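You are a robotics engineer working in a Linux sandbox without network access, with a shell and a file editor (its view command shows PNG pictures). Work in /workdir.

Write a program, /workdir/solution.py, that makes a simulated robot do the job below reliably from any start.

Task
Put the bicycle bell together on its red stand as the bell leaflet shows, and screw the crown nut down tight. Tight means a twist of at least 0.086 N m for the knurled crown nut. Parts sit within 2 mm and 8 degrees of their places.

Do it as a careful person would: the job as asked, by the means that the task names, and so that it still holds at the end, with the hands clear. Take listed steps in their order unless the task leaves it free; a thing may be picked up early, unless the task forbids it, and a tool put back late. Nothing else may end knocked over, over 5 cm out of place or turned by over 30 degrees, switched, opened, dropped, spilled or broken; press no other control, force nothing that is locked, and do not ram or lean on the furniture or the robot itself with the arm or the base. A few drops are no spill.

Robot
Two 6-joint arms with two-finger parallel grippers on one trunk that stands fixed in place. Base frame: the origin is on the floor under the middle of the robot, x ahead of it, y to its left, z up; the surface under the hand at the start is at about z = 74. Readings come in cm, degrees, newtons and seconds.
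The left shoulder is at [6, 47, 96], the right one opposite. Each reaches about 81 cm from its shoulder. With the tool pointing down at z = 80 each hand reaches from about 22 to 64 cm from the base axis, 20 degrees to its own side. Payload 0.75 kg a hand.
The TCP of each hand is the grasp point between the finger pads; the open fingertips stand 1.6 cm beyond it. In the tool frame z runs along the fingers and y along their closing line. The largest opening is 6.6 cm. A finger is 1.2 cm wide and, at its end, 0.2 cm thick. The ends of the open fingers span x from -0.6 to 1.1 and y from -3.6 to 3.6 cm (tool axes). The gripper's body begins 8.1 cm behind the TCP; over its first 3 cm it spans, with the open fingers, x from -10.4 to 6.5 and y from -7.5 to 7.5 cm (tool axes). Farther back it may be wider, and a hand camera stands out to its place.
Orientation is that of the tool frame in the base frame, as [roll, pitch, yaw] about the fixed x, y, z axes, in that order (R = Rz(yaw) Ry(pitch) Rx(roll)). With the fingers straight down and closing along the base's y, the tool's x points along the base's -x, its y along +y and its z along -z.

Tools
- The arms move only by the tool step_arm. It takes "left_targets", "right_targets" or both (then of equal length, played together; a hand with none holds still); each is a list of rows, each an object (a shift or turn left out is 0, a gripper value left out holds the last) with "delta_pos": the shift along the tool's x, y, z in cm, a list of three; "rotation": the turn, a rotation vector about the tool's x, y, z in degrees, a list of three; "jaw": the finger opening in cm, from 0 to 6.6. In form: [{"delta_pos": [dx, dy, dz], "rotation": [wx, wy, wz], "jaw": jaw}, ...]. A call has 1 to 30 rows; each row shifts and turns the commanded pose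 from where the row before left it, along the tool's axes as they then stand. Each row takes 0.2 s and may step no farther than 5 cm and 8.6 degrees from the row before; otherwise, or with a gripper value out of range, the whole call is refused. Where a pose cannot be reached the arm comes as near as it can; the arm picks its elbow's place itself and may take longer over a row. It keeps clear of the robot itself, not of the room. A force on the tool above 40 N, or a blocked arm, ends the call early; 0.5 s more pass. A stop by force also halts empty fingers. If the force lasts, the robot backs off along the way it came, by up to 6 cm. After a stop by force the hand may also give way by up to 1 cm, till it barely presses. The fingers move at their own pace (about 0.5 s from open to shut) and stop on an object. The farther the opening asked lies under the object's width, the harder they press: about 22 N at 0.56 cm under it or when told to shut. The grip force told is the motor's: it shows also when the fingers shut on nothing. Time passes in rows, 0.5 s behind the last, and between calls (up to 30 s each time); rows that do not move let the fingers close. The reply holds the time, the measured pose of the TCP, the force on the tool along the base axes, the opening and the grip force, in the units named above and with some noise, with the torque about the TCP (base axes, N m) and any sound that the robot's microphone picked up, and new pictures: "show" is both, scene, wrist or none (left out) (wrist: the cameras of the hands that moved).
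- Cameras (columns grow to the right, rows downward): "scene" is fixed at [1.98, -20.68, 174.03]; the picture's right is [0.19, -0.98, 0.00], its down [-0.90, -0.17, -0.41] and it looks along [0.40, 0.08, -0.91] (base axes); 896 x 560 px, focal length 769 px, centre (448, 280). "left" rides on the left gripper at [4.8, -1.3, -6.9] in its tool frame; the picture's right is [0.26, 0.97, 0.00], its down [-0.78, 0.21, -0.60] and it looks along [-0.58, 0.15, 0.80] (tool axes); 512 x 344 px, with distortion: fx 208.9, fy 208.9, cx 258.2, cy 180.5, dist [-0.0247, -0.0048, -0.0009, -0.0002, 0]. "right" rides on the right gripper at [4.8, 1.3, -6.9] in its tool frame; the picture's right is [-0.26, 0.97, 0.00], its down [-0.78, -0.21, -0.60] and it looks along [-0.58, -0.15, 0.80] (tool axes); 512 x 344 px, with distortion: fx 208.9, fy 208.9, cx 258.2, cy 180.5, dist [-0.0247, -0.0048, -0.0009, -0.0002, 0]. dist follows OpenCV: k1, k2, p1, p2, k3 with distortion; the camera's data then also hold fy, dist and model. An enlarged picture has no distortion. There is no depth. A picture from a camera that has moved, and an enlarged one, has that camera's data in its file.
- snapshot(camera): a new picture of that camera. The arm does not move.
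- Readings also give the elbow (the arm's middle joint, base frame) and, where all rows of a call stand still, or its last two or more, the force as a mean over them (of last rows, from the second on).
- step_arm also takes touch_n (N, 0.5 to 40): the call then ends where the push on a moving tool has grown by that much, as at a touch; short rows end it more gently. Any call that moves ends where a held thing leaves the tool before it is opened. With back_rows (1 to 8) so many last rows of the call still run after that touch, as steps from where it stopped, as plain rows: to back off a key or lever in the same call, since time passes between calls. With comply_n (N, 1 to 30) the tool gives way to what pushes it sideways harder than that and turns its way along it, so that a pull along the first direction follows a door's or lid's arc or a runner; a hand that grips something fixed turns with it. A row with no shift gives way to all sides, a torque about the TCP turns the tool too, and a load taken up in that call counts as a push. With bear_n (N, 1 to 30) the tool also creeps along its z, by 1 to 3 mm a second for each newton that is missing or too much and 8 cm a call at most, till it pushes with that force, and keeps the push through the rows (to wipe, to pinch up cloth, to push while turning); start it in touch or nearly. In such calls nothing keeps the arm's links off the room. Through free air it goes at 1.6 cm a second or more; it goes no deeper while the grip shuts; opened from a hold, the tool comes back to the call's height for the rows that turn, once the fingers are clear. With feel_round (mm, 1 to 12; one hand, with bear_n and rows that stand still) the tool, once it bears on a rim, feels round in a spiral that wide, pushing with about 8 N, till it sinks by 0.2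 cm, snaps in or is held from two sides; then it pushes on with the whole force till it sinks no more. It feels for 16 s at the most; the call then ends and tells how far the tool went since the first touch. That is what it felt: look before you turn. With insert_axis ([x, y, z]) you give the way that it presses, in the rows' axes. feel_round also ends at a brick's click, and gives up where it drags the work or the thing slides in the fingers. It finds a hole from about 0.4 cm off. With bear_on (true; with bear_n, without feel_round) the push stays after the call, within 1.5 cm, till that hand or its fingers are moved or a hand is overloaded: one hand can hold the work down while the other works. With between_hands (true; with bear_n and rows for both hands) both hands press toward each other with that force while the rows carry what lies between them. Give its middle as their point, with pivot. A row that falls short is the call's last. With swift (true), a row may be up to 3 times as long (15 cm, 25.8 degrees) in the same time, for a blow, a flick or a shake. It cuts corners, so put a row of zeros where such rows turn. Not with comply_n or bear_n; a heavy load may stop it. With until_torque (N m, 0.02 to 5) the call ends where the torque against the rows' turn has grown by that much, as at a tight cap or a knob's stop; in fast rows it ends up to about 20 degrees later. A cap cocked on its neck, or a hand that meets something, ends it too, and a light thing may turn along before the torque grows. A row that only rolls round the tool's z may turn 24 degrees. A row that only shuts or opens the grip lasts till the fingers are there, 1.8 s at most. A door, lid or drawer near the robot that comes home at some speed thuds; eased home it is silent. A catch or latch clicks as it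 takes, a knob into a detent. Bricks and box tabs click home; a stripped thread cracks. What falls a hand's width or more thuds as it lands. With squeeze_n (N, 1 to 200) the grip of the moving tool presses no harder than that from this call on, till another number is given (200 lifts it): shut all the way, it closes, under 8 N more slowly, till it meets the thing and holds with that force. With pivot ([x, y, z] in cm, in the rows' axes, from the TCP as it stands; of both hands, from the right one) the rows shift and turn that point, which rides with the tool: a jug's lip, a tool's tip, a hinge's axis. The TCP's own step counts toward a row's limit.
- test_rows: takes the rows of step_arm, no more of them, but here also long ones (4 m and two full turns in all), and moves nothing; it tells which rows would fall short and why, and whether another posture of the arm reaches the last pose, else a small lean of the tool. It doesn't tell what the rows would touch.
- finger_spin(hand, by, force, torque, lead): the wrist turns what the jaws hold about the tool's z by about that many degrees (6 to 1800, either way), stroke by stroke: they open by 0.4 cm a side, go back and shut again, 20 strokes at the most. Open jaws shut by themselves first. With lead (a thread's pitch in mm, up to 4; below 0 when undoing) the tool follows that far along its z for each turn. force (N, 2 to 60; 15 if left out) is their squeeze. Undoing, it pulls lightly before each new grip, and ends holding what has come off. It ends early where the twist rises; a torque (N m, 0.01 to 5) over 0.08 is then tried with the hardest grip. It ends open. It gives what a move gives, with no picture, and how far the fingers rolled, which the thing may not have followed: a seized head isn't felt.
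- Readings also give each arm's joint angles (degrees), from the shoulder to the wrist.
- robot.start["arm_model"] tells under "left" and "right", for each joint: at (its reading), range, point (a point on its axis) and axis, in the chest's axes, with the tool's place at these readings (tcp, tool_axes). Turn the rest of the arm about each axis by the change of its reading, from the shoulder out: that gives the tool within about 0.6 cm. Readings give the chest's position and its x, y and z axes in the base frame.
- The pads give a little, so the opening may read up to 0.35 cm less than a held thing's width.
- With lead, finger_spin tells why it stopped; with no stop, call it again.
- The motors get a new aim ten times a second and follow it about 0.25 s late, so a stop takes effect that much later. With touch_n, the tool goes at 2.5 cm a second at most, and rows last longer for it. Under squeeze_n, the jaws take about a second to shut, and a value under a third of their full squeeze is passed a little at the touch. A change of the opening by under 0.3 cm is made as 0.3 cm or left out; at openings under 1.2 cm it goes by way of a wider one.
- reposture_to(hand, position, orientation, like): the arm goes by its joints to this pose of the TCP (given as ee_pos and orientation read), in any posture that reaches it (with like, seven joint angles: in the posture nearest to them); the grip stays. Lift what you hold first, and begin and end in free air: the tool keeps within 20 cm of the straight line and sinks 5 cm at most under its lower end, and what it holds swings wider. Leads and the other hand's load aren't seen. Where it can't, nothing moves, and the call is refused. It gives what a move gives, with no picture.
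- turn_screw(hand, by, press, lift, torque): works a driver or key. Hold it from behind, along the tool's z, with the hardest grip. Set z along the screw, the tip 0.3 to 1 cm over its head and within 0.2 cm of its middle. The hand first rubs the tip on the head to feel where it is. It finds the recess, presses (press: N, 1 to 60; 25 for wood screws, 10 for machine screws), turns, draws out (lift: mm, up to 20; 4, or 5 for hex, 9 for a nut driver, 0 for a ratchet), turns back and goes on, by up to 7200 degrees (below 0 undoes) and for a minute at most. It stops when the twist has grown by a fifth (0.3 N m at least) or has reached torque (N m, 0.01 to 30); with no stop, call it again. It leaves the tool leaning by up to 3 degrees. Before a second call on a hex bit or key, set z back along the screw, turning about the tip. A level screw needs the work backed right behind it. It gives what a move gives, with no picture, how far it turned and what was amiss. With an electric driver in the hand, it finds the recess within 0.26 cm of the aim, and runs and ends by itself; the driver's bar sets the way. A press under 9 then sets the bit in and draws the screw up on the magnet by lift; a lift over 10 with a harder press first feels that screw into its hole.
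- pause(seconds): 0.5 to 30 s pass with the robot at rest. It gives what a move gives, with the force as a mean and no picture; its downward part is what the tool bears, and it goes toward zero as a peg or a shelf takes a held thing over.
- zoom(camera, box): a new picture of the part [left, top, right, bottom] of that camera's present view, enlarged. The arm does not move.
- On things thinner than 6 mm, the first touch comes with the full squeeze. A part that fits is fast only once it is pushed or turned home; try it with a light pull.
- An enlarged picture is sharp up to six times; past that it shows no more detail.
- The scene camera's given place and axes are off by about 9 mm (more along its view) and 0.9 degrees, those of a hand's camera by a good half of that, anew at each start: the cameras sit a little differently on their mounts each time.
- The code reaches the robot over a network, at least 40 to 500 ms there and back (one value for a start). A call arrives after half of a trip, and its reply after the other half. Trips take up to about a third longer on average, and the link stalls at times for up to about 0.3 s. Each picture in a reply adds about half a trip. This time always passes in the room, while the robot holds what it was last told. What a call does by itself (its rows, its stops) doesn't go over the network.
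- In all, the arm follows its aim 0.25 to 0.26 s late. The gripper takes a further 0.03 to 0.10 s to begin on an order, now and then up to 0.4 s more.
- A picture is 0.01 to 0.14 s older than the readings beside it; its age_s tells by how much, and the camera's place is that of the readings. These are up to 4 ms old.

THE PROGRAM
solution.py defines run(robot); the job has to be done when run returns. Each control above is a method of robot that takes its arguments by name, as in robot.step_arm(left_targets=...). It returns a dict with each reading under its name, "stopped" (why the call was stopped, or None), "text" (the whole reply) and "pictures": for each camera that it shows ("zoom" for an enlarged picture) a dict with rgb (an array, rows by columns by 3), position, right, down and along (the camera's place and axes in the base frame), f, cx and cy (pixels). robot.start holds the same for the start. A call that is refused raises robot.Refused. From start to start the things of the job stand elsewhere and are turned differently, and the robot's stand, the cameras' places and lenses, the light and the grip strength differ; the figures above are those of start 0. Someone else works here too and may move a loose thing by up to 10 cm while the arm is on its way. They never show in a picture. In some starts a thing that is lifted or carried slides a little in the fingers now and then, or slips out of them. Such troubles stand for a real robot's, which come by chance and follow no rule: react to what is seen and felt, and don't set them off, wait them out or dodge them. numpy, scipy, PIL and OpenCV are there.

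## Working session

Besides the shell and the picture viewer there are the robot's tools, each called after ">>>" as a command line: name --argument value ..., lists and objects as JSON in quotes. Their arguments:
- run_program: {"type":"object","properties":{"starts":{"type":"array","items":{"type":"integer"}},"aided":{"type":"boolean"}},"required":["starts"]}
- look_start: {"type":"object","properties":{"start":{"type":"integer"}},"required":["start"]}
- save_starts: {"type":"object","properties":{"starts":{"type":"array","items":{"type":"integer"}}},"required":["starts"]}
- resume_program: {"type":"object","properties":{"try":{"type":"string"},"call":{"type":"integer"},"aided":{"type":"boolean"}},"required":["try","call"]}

Start 0 reads:
t: 0.0
left_ee_pos: [37.07, 19.36, 101.06]
left_orientation: [179.5, -0.5, 179.9]
left_contact_force: [0.2, 0.3, -0.1]
left_moment: [0.01, 0.02, -0.03]
left_width: 6.6
left_grip_force: 0.1
left_joint angles: [41.7, 11.9, 0.0, 84.0, 0.0, 84.8, 41.6]
left_elbow: [15.01, 38.99, 124.11]
right_ee_pos: [31.3, -16.57, 104.09]
right_orientation: [-179.5, -0.3, 179.8]
right_contact_force: [1.3, 0.7, 0.7]
right_moment: [0.0, 0.02, 0.0]
right_width: 6.6
right_grip_force: 0.0
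right_joint angles: [50.2, 7.5, 0.0, 84.3, 0.0, 88.9, 50.4]
right_elbow: [12.3, -39.51, 124.99]
chest position: [-0.03, -0.0, 96.0]
chest axes: [[1.0, 0.0, 0.0], [0.0, 1.0, 0.0], [0.0, 0.0, 1.0]]
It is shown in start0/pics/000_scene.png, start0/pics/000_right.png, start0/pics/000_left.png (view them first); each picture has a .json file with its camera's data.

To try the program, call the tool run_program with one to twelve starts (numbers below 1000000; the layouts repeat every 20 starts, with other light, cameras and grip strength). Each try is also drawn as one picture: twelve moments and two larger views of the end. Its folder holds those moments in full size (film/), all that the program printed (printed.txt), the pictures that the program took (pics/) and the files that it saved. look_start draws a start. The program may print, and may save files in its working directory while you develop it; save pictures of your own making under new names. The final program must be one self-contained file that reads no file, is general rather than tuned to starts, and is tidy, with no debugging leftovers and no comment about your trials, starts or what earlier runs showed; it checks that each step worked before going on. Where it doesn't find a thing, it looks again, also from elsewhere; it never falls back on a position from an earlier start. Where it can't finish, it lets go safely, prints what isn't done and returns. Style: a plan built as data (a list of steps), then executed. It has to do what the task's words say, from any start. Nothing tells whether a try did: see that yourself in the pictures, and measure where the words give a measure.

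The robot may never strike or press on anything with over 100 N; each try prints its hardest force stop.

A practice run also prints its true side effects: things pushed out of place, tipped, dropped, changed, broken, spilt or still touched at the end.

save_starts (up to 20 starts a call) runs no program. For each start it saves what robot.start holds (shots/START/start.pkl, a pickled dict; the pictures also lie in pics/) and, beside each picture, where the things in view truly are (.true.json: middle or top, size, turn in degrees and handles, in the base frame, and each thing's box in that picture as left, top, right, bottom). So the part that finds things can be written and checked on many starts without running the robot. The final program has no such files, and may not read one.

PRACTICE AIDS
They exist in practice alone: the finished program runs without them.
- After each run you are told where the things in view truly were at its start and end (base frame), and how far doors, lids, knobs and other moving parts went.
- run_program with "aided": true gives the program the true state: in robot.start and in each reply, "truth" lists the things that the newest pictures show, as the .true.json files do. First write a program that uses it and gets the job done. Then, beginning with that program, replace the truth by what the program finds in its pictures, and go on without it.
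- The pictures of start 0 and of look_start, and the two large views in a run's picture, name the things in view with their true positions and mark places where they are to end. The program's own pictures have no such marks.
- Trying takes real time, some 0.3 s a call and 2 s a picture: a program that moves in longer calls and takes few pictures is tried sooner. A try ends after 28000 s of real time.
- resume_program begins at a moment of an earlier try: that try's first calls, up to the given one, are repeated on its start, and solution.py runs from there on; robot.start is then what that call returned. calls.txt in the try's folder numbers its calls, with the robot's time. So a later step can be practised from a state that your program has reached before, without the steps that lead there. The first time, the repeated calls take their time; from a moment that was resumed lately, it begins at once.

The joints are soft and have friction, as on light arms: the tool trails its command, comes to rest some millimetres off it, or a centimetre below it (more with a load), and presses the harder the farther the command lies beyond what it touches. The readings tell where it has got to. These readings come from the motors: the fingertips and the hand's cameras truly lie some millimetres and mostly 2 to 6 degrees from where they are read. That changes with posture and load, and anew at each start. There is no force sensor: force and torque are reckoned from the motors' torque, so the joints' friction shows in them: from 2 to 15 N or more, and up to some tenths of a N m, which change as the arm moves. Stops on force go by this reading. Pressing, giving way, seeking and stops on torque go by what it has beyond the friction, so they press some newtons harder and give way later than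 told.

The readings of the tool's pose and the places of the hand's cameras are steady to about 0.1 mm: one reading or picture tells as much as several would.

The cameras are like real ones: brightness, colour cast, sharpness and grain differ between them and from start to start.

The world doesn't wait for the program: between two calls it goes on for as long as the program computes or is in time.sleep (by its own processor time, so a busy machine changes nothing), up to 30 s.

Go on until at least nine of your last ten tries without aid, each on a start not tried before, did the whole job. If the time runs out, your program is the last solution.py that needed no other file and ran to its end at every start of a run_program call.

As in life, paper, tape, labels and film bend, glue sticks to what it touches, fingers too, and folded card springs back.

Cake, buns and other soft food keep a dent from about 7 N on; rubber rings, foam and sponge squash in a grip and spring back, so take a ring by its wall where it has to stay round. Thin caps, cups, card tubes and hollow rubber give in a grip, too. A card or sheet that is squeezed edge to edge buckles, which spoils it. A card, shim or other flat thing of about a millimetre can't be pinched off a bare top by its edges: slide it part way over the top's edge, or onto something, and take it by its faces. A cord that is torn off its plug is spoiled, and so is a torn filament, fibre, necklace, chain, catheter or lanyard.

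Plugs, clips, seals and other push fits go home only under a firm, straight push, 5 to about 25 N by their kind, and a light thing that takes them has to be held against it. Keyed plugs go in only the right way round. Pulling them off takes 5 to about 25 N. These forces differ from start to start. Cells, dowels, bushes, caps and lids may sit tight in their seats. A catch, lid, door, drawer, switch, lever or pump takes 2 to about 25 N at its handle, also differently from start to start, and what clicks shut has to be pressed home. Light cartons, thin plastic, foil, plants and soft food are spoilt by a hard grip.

```bash
cd /workdir; ls -laR . | head -50; for f in start0/pics/*.json; do echo $f; cat $f; echo; done; nproc; python3 -c "import cv2, scipy, numpy; print(cv2.__version__, scipy.__version__, numpy.__version__)"
```

```text
.:
total 16
drwxr-xr-x  4 agent agent 4096 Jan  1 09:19 .
drwxr-xr-x 22 root  root  4096 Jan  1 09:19 ..
drwxr-xr-x  2 agent agent 4096 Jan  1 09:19 pics
drwxr-xr-x  3 agent agent 4096 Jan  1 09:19 start0

./pics:
total 8
drwxr-xr-x 2 agent agent 4096 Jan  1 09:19 .
drwxr-xr-x 4 agent agent 4096 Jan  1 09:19 ..

./start0:
total 12
drwxr-xr-x 3 agent agent 4096 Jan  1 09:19 .
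drwxr-xr-x 4 agent agent 4096 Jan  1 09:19 ..
drwxr-xr-x 2 agent agent 4096 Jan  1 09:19 pics

./start0/pics:
total 1188
drwxr-xr-x 2 agent agent   4096 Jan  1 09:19 .
drwxr-xr-x 3 agent agent   4096 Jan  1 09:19 ..
-rw-r--r-- 1 agent agent    277 Jan  1  1970 000_left.json
-rw-r--r-- 1 agent agent 214235 Jan  1  1970 000_left.png
-rw-r--r-- 1 agent agent    277 Jan  1  1970 000_right.json
-rw-r--r-- 1 agent agent 262514 Jan  1  1970 000_right.png
-rw-r--r-- 1 agent agent    196 Jan  1  1970 000_scene.json
-rw-r--r-- 1 agent agent 709120 Jan  1  1970 000_scene.png
start0/pics/000_left.json
{"position": [32.43, 18.06, 108.04], "right": [-0.2554, 0.9668, 0.0103], "down": [0.7805, 0.1998, 0.5924], "along": [0.5706, 0.1594, -0.8056], "f": 208.9, "cx": 258.2, "cy": 180.5, "fy": 208.9, "dist": [-0.0247, -0.0048, -0.0009, -0.0002, 0], "model": "radial", "age_s": 0.025}
start0/pics/000_right.json
{"position": [26.55, -15.17, 111.1], "right": [0.259, 0.9658, -0.0092], "down": [0.7782, -0.203, 0.5944], "along": [0.5722, -0.1611, -0.8042], "f": 208.9, "cx": 258.2, "cy": 180.5, "fy": 208.9, "dist": [-0.0247, -0.0048, -0.0009, -0.0002, 0], "model": "radial", "age_s": 0.055}
start0/pics/000_scene.json
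{"position": [1.98, -20.68, 174.03], "right": [0.1865, -0.9825, 0.0], "down": [-0.8959, -0.1701, -0.4105], "along": [0.4033, 0.0766, -0.9119], "f": 769.3, "cx": 448.0, "cy": 280.0, "age_s": 0.089}
2
4.12.0 1.16.1 2.3.5
```

View /workdir/start0/pics/000_scene.png

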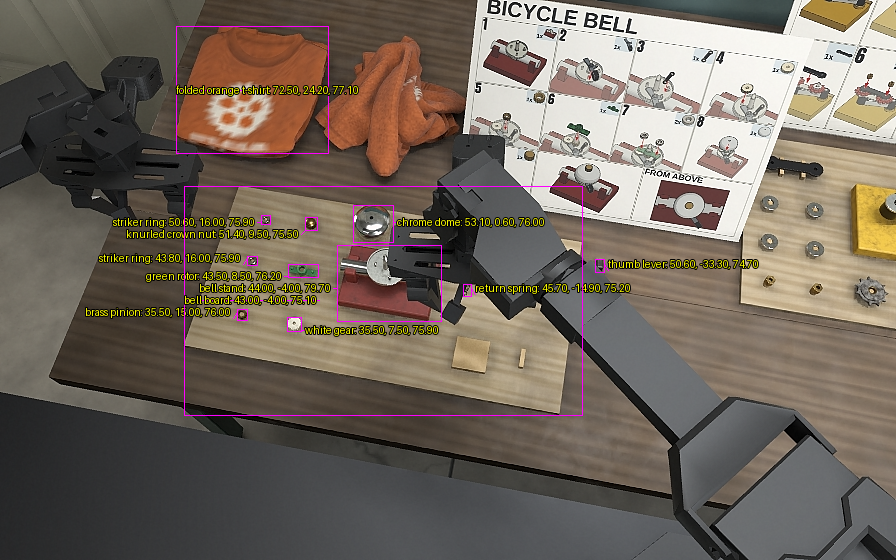

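View /workdir/start0/pics/000_right.png

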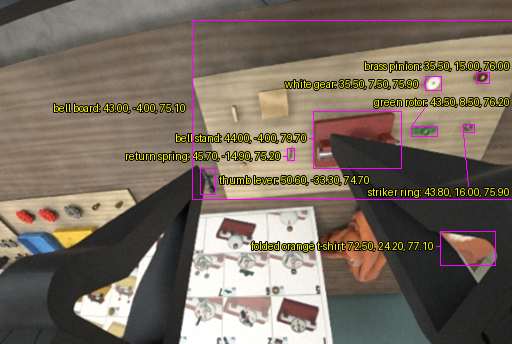

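View /workdir/start0/pics/000_left.png

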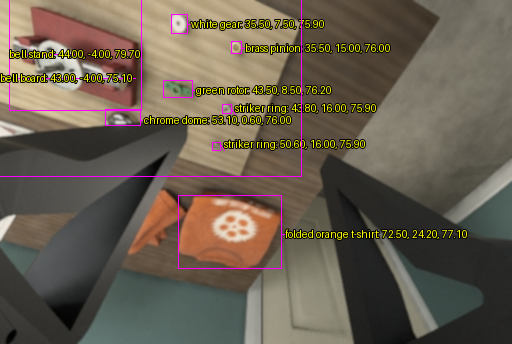

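>>> save_starts --starts '[0,1,2,3,4,5,6,7,8,9,10,11,12,13,14,15,16,17,18,19]'

```text
shots/0: start.pkl, pics/000_scene.true.json, pics/000_right.true.json, pics/000_left.true.json
shots/1: start.pkl, pics/000_scene.true.json, pics/000_right.true.json, pics/000_left.true.json
shots/2: start.pkl, pics/000_scene.true.json, pics/000_right.true.json, pics/000_left.true.json
shots/3: start.pkl, pics/000_scene.true.json, pics/000_right.true.json, pics/000_left.true.json
shots/4: start.pkl, pics/000_scene.true.json, pics/000_right.true.json, pics/000_left.true.json
shots/5: start.pkl, pics/000_scene.true.json, pics/000_right.true.json, pics/000_left.true.json
shots/6: start.pkl, pics/000_scene.true.json, pics/000_right.true.json, pics/000_left.true.json
shots/7: start.pkl, pics/000_scene.true.json, pics/000_right.true.json, pics/000_left.true.json
shots/8: start.pkl, pics/000_scene.true.json, pics/000_right.true.json, pics/000_left.true.json
shots/9: start.pkl, pics/000_scene.true.json, pics/000_right.true.json, pics/000_left.true.json
shots/10: start.pkl, pics/000_scene.true.json, pics/000_right.true.json, pics/000_left.true.json
shots/11: start.pkl, pics/000_scene.true.json, pics/000_right.true.json, pics/000_left.true.json
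shots/12: start.pkl, pics/000_scene.true.json, pics/000_right.true.json, pics/000_left.true.json
shots/13: start.pkl, pics/000_scene.true.json, pics/000_right.true.json, pics/000_left.true.json
shots/14: start.pkl, pics/000_scene.true.json, pics/000_right.true.json, pics/000_left.true.json
shots/15: start.pkl, pics/000_scene.true.json, pics/000_right.true.json, pics/000_left.true.json
shots/16: start.pkl, pics/000_scene.true.json, pics/000_right.true.json, pics/000_left.true.json
shots/17: start.pkl, pics/000_scene.true.json, pics/000_right.true.json, pics/000_left.true.json
shots/18: start.pkl, pics/000_scene.true.json, pics/000_right.true.json, pics/000_left.true.json
shots/19: start.pkl, pics/000_scene.true.json, pics/000_right.true.json, pics/000_left.true.json
```

```bash
cd /workdir; ls -R shots | head -40; cat shots/0/pics/*scene*.true.json
```

```text
shots:
0
1
10
11
12
13
14
15
16
17
18
19
2
3
4
5
6
7
8
9

shots/0:
pics
start.pkl

shots/0/pics:
000_left.json
000_left.png
000_left.true.json
000_right.json
000_right.png
000_right.true.json
000_scene.json
000_scene.png
000_scene.true.json

shots/1:
pics
start.pkl
{"time_s": 0.0, "things": [{"name": "thumb lever", "centre": [50.6, -33.3, 74.7], "size": [5.0, 4.6, 1.5], "yaw": 52.0, "tilt": 0, "foot_top_z": [74.0, 75.5], "box": [595, 259, 604, 272]}, {"name": "return spring", "centre": [45.7, -14.9, 75.2], "size": [2.7, 0.7, 0.6], "yaw": -16.0, "tilt": 0, "foot_top_z": [74.9, 75.4], "box": [463, 284, 471, 296]}, {"name": "white gear", "centre": [35.5, 7.5, 75.9], "size": [1.7, 1.6, 0.8], "yaw": -90.0, "tilt": 0, "foot_top_z": [75.5, 76.3], "box": [287, 317, 301, 331]}, {"name": "brass pinion", "centre": [35.5, 15.0, 76.0], "size": [1.2, 1.1, 0.6], "yaw": -90.0, "tilt": 0, "foot_top_z": [75.7, 76.3], "box": [237, 309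, 247, 320]}, {"name": "green rotor", "centre": [43.5, 8.5, 76.2], "size": [4.1, 1.3, 1.0], "yaw": -90.0, "tilt": 0, "foot_top_z": [75.7, 76.7], "box": [288, 264, 318, 277]}, {"name": "striker ring", "centre": [43.8, 16.0, 75.9], "size": [1.3, 1.3, 0.4], "yaw": -90.0, "tilt": 0, "foot_top_z": [75.7, 76.1], "box": [247, 256, 257, 265]}, {"name": "striker ring", "centre": [50.6, 16.0, 75.9], "size": [1.3, 1.3, 0.4], "yaw": -90.0, "tilt": 0, "foot_top_z": [75.7, 76.1], "box": [261, 215, 270, 224]}, {"name": "chrome dome", "centre": [53.1, 0.6, 76.0], "size": [5.8, 5.8, 2.2], "yaw": -5.0, "tilt": 0, "foot_top_z": [74.9, 77.0], "box": [353, 205, 393, 242]}, {"name": "knurled crown nut", "centre": [51.4, 9.5, 75.5], "size": [1.6, 1.6, 1.2], "yaw": -136.0, "tilt": 0, "foot_top_z": [74.9, 76.1], "box": [305, 217, 317, 230]}, {"name": "bell stand", "centre": [44.0, -4.0, 79.7], "size": [13.0, 9.0, 9.7], "yaw": -90.0, "tilt": 0, "foot_top_z": [74.9, 84.6], "box": [337, 245, 441, 321]}, {"name": "bell board", "centre": [43.0, -4.0, 75.1], "size": [52.0, 26.0, 2.3], "yaw": -90.0, "tilt": 0, "foot_top_z": [74.0, 76.3], "box": [184, 186, 582, 415]}, {"name": "folded orange t-shirt", "centre": [72.5, 24.2, 77.1], "size": [21.5, 24.4, 2.1], "yaw": -89.0, "tilt": 0, "foot_top_z": [76.1, 78.1], "box": [176, 26, 328, 153]}]}
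```

```bash
cd /workdir; python3 -c "
import pickle, json
s=pickle.load(open('shots/0/start.pkl','rb'))
for k,v in s.items():
    if k=='pictures':
        for c,p in v.items(): print(c,{a:(b if a!='rgb' else b.shape) for a,b in p.items()})
    else: print(k,':',v)
for i in range(20):
    t=json.load(open(f'shots/{i}/pics/000_scene.true.json'))
    print('---',i, json.load(open(f'shots/{i}/pics/000_scene.json')))
    for th in t['things']: print('   ',th['name'],th['centre'],th['size'],th['yaw'],th['tilt'],th['foot_top_z'], {k:v for k,v in th.items() if k not in ('name','centre','size','yaw','tilt','foot_top_z','box')})
" | head -150
python3 -c "
import cv2,numpy as np
for k in range(2):
  ims=[cv2.imread(f'/workdir/shots/{i}/pics/000_scene.png') for i in range(k*10,k*10+10)]
  ims=[cv2.resize(i,(672,420),interpolation=cv2.INTER_AREA) for i in ims]+[np.zeros((420,672,3),np.uint8)]*2
  cv2.imwrite(f'/workdir/pics/m{k}.png',np.vstack([np.hstack(ims[r*3:r*3+3]) for r in range(4)]))
"
```

```text
stopped : None
text : t: 0.0
left_ee_pos: [37.07, 19.36, 101.06]
left_orientation: [179.5, -0.5, 179.9]
left_contact_force: [0.2, 0.3, -0.1]
left_moment: [0.01, 0.02, -0.03]
left_width: 6.6
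left_grip_force: 0.1
left_joint angles: [41.7, 11.9, 0.0, 84.0, 0.0, 84.8, 41.6]
left_elbow: [15.01, 38.99, 124.11]
right_ee_pos: [31.3, -16.57, 104.09]
right_orientation: [-179.5, -0.3, 179.8]
right_contact_force: [1.3, 0.7, 0.7]
right_moment: [0.0, 0.02, 0.0]
right_width: 6.6
right_grip_force: 0.0
right_joint angles: [50.2, 7.5, 0.0, 84.3, 0.0, 88.9, 50.4]
right_elbow: [12.3, -39.51, 124.99]
chest position: [-0.03, -0.0, 96.0]
chest axes: [[1.0, 0.0, 0.0], [0.0, 1.0, 0.0], [0.0, 0.0, 1.0]]
t : 0.0
left_ee_pos : [37.07, 19.36, 101.06]
left_orientation : [179.5, -0.5, 179.9]
left_contact_force : [0.2, 0.3, -0.1]
left_moment : [0.01, 0.02, -0.03]
left_width : 6.6
left_grip_force : 0.1
left_joint angles : [41.7, 11.9, 0.0, 84.0, 0.0, 84.8, 41.6]
left_elbow : [15.01, 38.99, 124.11]
right_ee_pos : [31.3, -16.57, 104.09]
right_orientation : [-179.5, -0.3, 179.8]
right_contact_force : [1.3, 0.7, 0.7]
right_moment : [0.0, 0.02, 0.0]
right_width : 6.6
right_grip_force : 0.0
right_joint angles : [50.2, 7.5, 0.0, 84.3, 0.0, 88.9, 50.4]
right_elbow : [12.3, -39.51, 124.99]
chest position : [-0.03, -0.0, 96.0]
chest axes : [[1.0, 0.0, 0.0], [0.0, 1.0, 0.0], [0.0, 0.0, 1.0]]
scene {'position': array([  1.98, -20.68, 174.03]), 'right': array([ 0.1865, -0.9825,  0.    ]), 'down': array([-0.8959, -0.1701, -0.4105]), 'along': array([ 0.4033,  0.0766, -0.9119]), 'f': 769.3, 'cx': 448.0, 'cy': 280.0, 'age_s': 0.089, 'rgb': (560, 896, 3)}
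right {'position': array([ 26.55, -15.17, 111.1 ]), 'right': array([ 0.259 ,  0.9658, -0.0092]), 'down': array([ 0.7782, -0.203 ,  0.5944]), 'along': array([ 0.5722, -0.1611, -0.8042]), 'f': 208.9, 'cx': 258.2, 'cy': 180.5, 'fy': 208.9, 'dist': array([-0.0247, -0.0048, -0.0009, -0.0002,  0.    ]), 'model': 'radial', 'age_s': 0.055, 'rgb': (344, 512, 3)}
left {'position': array([ 32.43,  18.06, 108.04]), 'right': array([-0.2554,  0.9668,  0.0103]), 'down': array([0.7805, 0.1998, 0.5924]), 'along': array([ 0.5706,  0.1594, -0.8056]), 'f': 208.9, 'cx': 258.2, 'cy': 180.5, 'fy': 208.9, 'dist': array([-0.0247, -0.0048, -0.0009, -0.0002,  0.    ]), 'model': 'radial', 'age_s': 0.025, 'rgb': (344, 512, 3)}
arm_model : {'left': {'at': [41.66, 11.88, 0.0, 84.02, -0.02, 84.82, 41.55], 'range': [[-175.0, 175.0], [-104.0, 70.0], [0.0, 0.0], [2.0, 178.0], [-175.0, 175.0], [-105.0, 126.0], [-175.0, 175.0]], 'point': [[6.0, 47.0, -4.8], [6.0, 47.0, 0.0], [6.0, 47.0, 0.0], [14.97, 39.02, 28.13], [29.83, 25.8, 26.07], [37.26, 19.19, 25.05], [37.17, 19.28, 14.57]], 'axis': [[0.0, 0.0, -1.0], [0.6647, 0.7471, 0.0], [0.0, 0.0, 0.0], [0.6647, 0.7471, 0.0], [-0.7432, 0.6612, 0.1029], [0.6647, 0.7471, 0.0004], [0.0091, -0.0087, 0.9999]], 'slides': [False, False, False, False, False, False, False], 'tcp': [37.09, 19.36, 5.07], 'tool_axes': [[-1.0, 0.0011, 0.0083], [0.0011, 1.0, 0.0087], [-0.0083, 0.0087, -0.9999]]}, 'right': {'at': [50.25, 7.46, 0.0, 84.26, 0.0, 88.88, 50.43], 'range': [[-175.0, 175.0], [-104.0, 70.0], [0.0, 0.0], [2.0, 178.0], [-175.0, 175.0], [-105.0, 126.0], [-175.0, 175.0]], 'point': [[6.0, -47.0, -4.81], [6.0, -47.0, 0.0], [6.0, -47.0, 0.0], [12.26, -39.47, 28.97], [25.05, -24.1, 28.37], [31.44, -16.41, 28.07], [31.37, -16.5, 17.6]], 'axis': [[0.0, 0.0, 1.0], [-0.7688, 0.6395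, 0.0], [0.0, 0.0, 0.0], [-0.7688, 0.6395, 0.0], [0.6392, 0.7685, -0.03], [-0.7688, 0.6395, 0.0], [-0.0067, -0.008, -0.9999]], 'slides': [False, False, False, False, False, False, False], 'tcp': [31.31, -16.57, 8.1], 'tool_axes': [[-1.0, 0.004, 0.0059], [0.0039, 1.0, -0.0081], [-0.0059, -0.008, -1.0]]}}
--- 0 {'position': [1.98, -20.68, 174.03], 'right': [0.1865, -0.9825, 0.0], 'down': [-0.8959, -0.1701, -0.4105], 'along': [0.4033, 0.0766, -0.9119], 'f': 769.3, 'cx': 448.0, 'cy': 280.0, 'age_s': 0.089}
    thumb lever [50.6, -33.3, 74.7] [5.0, 4.6, 1.5] 52.0 0 [74.0, 75.5] {}
    return spring [45.7, -14.9, 75.2] [2.7, 0.7, 0.6] -16.0 0 [74.9, 75.4] {}
    white gear [35.5, 7.5, 75.9] [1.7, 1.6, 0.8] -90.0 0 [75.5, 76.3] {}
    brass pinion [35.5, 15.0, 76.0] [1.2, 1.1, 0.6] -90.0 0 [75.7, 76.3] {}
    green rotor [43.5, 8.5, 76.2] [4.1, 1.3, 1.0] -90.0 0 [75.7, 76.7] {}
    striker ring [43.8, 16.0, 75.9] [1.3, 1.3, 0.4] -90.0 0 [75.7, 76.1] {}
    striker ring [50.6, 16.0, 75.9] [1.3, 1.3, 0.4] -90.0 0 [75.7, 76.1] {}
    chrome dome [53.1, 0.6, 76.0] [5.8, 5.8, 2.2] -5.0 0 [74.9, 77.0] {}
    knurled crown nut [51.4, 9.5, 75.5] [1.6, 1.6, 1.2] -136.0 0 [74.9, 76.1] {}
    bell stand [44.0, -4.0, 79.7] [13.0, 9.0, 9.7] -90.0 0 [74.9, 84.6] {}
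    bell board [43.0, -4.0, 75.1] [52.0, 26.0, 2.3] -90.0 0 [74.0, 76.3] {}
    folded orange t-shirt [72.5, 24.2, 77.1] [21.5, 24.4, 2.1] -89.0 0 [76.1, 78.1] {}
--- 1 {'position': [5.17, 69.65, 113.65], 'right': [-0.8793, -0.4762, 0.0], 'down': [-0.1403, 0.259, -0.9556], 'along': [0.4551, -0.8403, -0.2946], 'f': 769.3, 'cx': 448.0, 'cy': 280.0, 'age_s': 0.065}
    thumb lever [33.0, -8.2, 75.6] [5.0, 4.6, 1.5] 31.0 0 [74.9, 76.4] {}
    return spring [33.9, 8.1, 75.2] [2.7, 0.7, 0.6] -58.0 0 [74.9, 75.4] {}
    white gear [35.5, 12.5, 75.9] [1.7, 1.6, 0.8] -90.0 0 [75.5, 76.3] {}
    brass pinion [35.5, 20.0, 76.0] [1.2, 1.1, 0.6] -90.0 0 [75.7, 76.3] {}
    green rotor [43.5, 13.5, 76.2] [4.1, 1.3, 1.0] -90.0 0 [75.7, 76.7] {}
    striker ring [43.8, 21.0, 75.9] [1.3, 1.3, 0.4] -90.0 0 [75.7, 76.1] {}
    striker ring [50.6, 21.0, 75.9] [1.3, 1.3, 0.4] -90.0 0 [75.7, 76.1] {}
    chrome dome [44.9, -13.0, 76.0] [5.8, 5.8, 2.2] 166.0 0 [74.9, 77.0] {}
    knurled crown nut [34.7, -16.4, 75.5] [1.6, 1.6, 1.2] -27.0 0 [74.9, 76.1] {}
    bell stand [44.0, 1.0, 79.7] [13.0, 9.0, 9.7] -90.0 0 [74.9, 84.6] {}
    bell board [43.0, 1.0, 75.1] [52.0, 26.0, 2.3] -90.0 0 [74.0, 76.3] {}
    bell leaflet [70.0, -26.5, 87.3] [42.0, 19.3, 26.5] -90.0 0 [74.0, 100.5] {}
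    folded orange t-shirt [72.5, 29.2, 77.1] [21.5, 24.4, 2.1] -89.0 0 [76.1, 78.1] {}
--- 2 {'position': [-6.88, 42.03, 143.77], 'right': [-0.7689, -0.6394, 0.0], 'down': [-0.4118, 0.4952, -0.7649], 'along': [0.4891, -0.5882, -0.6441], 'f': 769.3, 'cx': 448.0, 'cy': 280.0, 'age_s': 0.079}
    thumb lever [47.8, -31.8, 75.3] [5.0, 4.6, 1.5] 126.0 11 [73.9, 76.7] {}
    return spring [52.2, -23.5, 75.2] [2.7, 0.7, 0.6] -10.0 0 [74.9, 75.4] {}
    white gear [35.5, 7.5, 75.9] [1.7, 1.6, 0.8] -90.0 0 [75.5, 76.3] {}
    brass pinion [35.5, 15.0, 76.0] [1.2, 1.1, 0.6] -90.0 0 [75.7, 76.3] {}
    green rotor [43.5, 8.5, 76.2] [4.1, 1.3, 1.0] -90.0 0 [75.7, 76.7] {}
    striker ring [43.8, 16.0, 75.9] [1.3, 1.3, 0.4] -90.0 0 [75.7, 76.1] {}
    striker ring [50.6, 16.0, 75.9] [1.3, 1.3, 0.4] -90.0 0 [75.7, 76.1] {}
    chrome dome [31.5, -28.1, 75.9] [5.8, 5.8, 2.2] -7.0 15 [73.8, 78.0] {}
    knurled crown nut [47.6, 6.4, 75.5] [1.6, 1.6, 1.2] 13.0 0 [74.9, 76.1] {}
    bell stand [44.0, -4.0, 79.7] [13.0, 9.0, 9.7] -90.0 0 [74.9, 84.6] {}
    bell board [43.0, -4.0, 75.1] [52.0, 26.0, 2.3] -90.0 0 [74.0, 76.3] {}
    folded orange t-shirt [72.5, 24.2, 77.1] [21.5, 24.4, 2.1] -89.0 0 [76.1, 78.1] {}
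    folded orange t-shirt [73.0, 24.8, 75.0] [21.5, 24.4, 2.1] -91.0 0 [74.0, 76.1] {}Traceback (most recent call last):
  File "<string>", line 11, in <module>
    for th in t['things']: print('   ',th['name'],th['centre'],th['size'],th['yaw'],th['tilt'],th['foot_top_z'], {k:v for k,v in th.items() if k not in ('name','centre','size','yaw','tilt','foot_top_z','box')})
                                                               ~~^^^^^^^^
KeyError: 'size'
```

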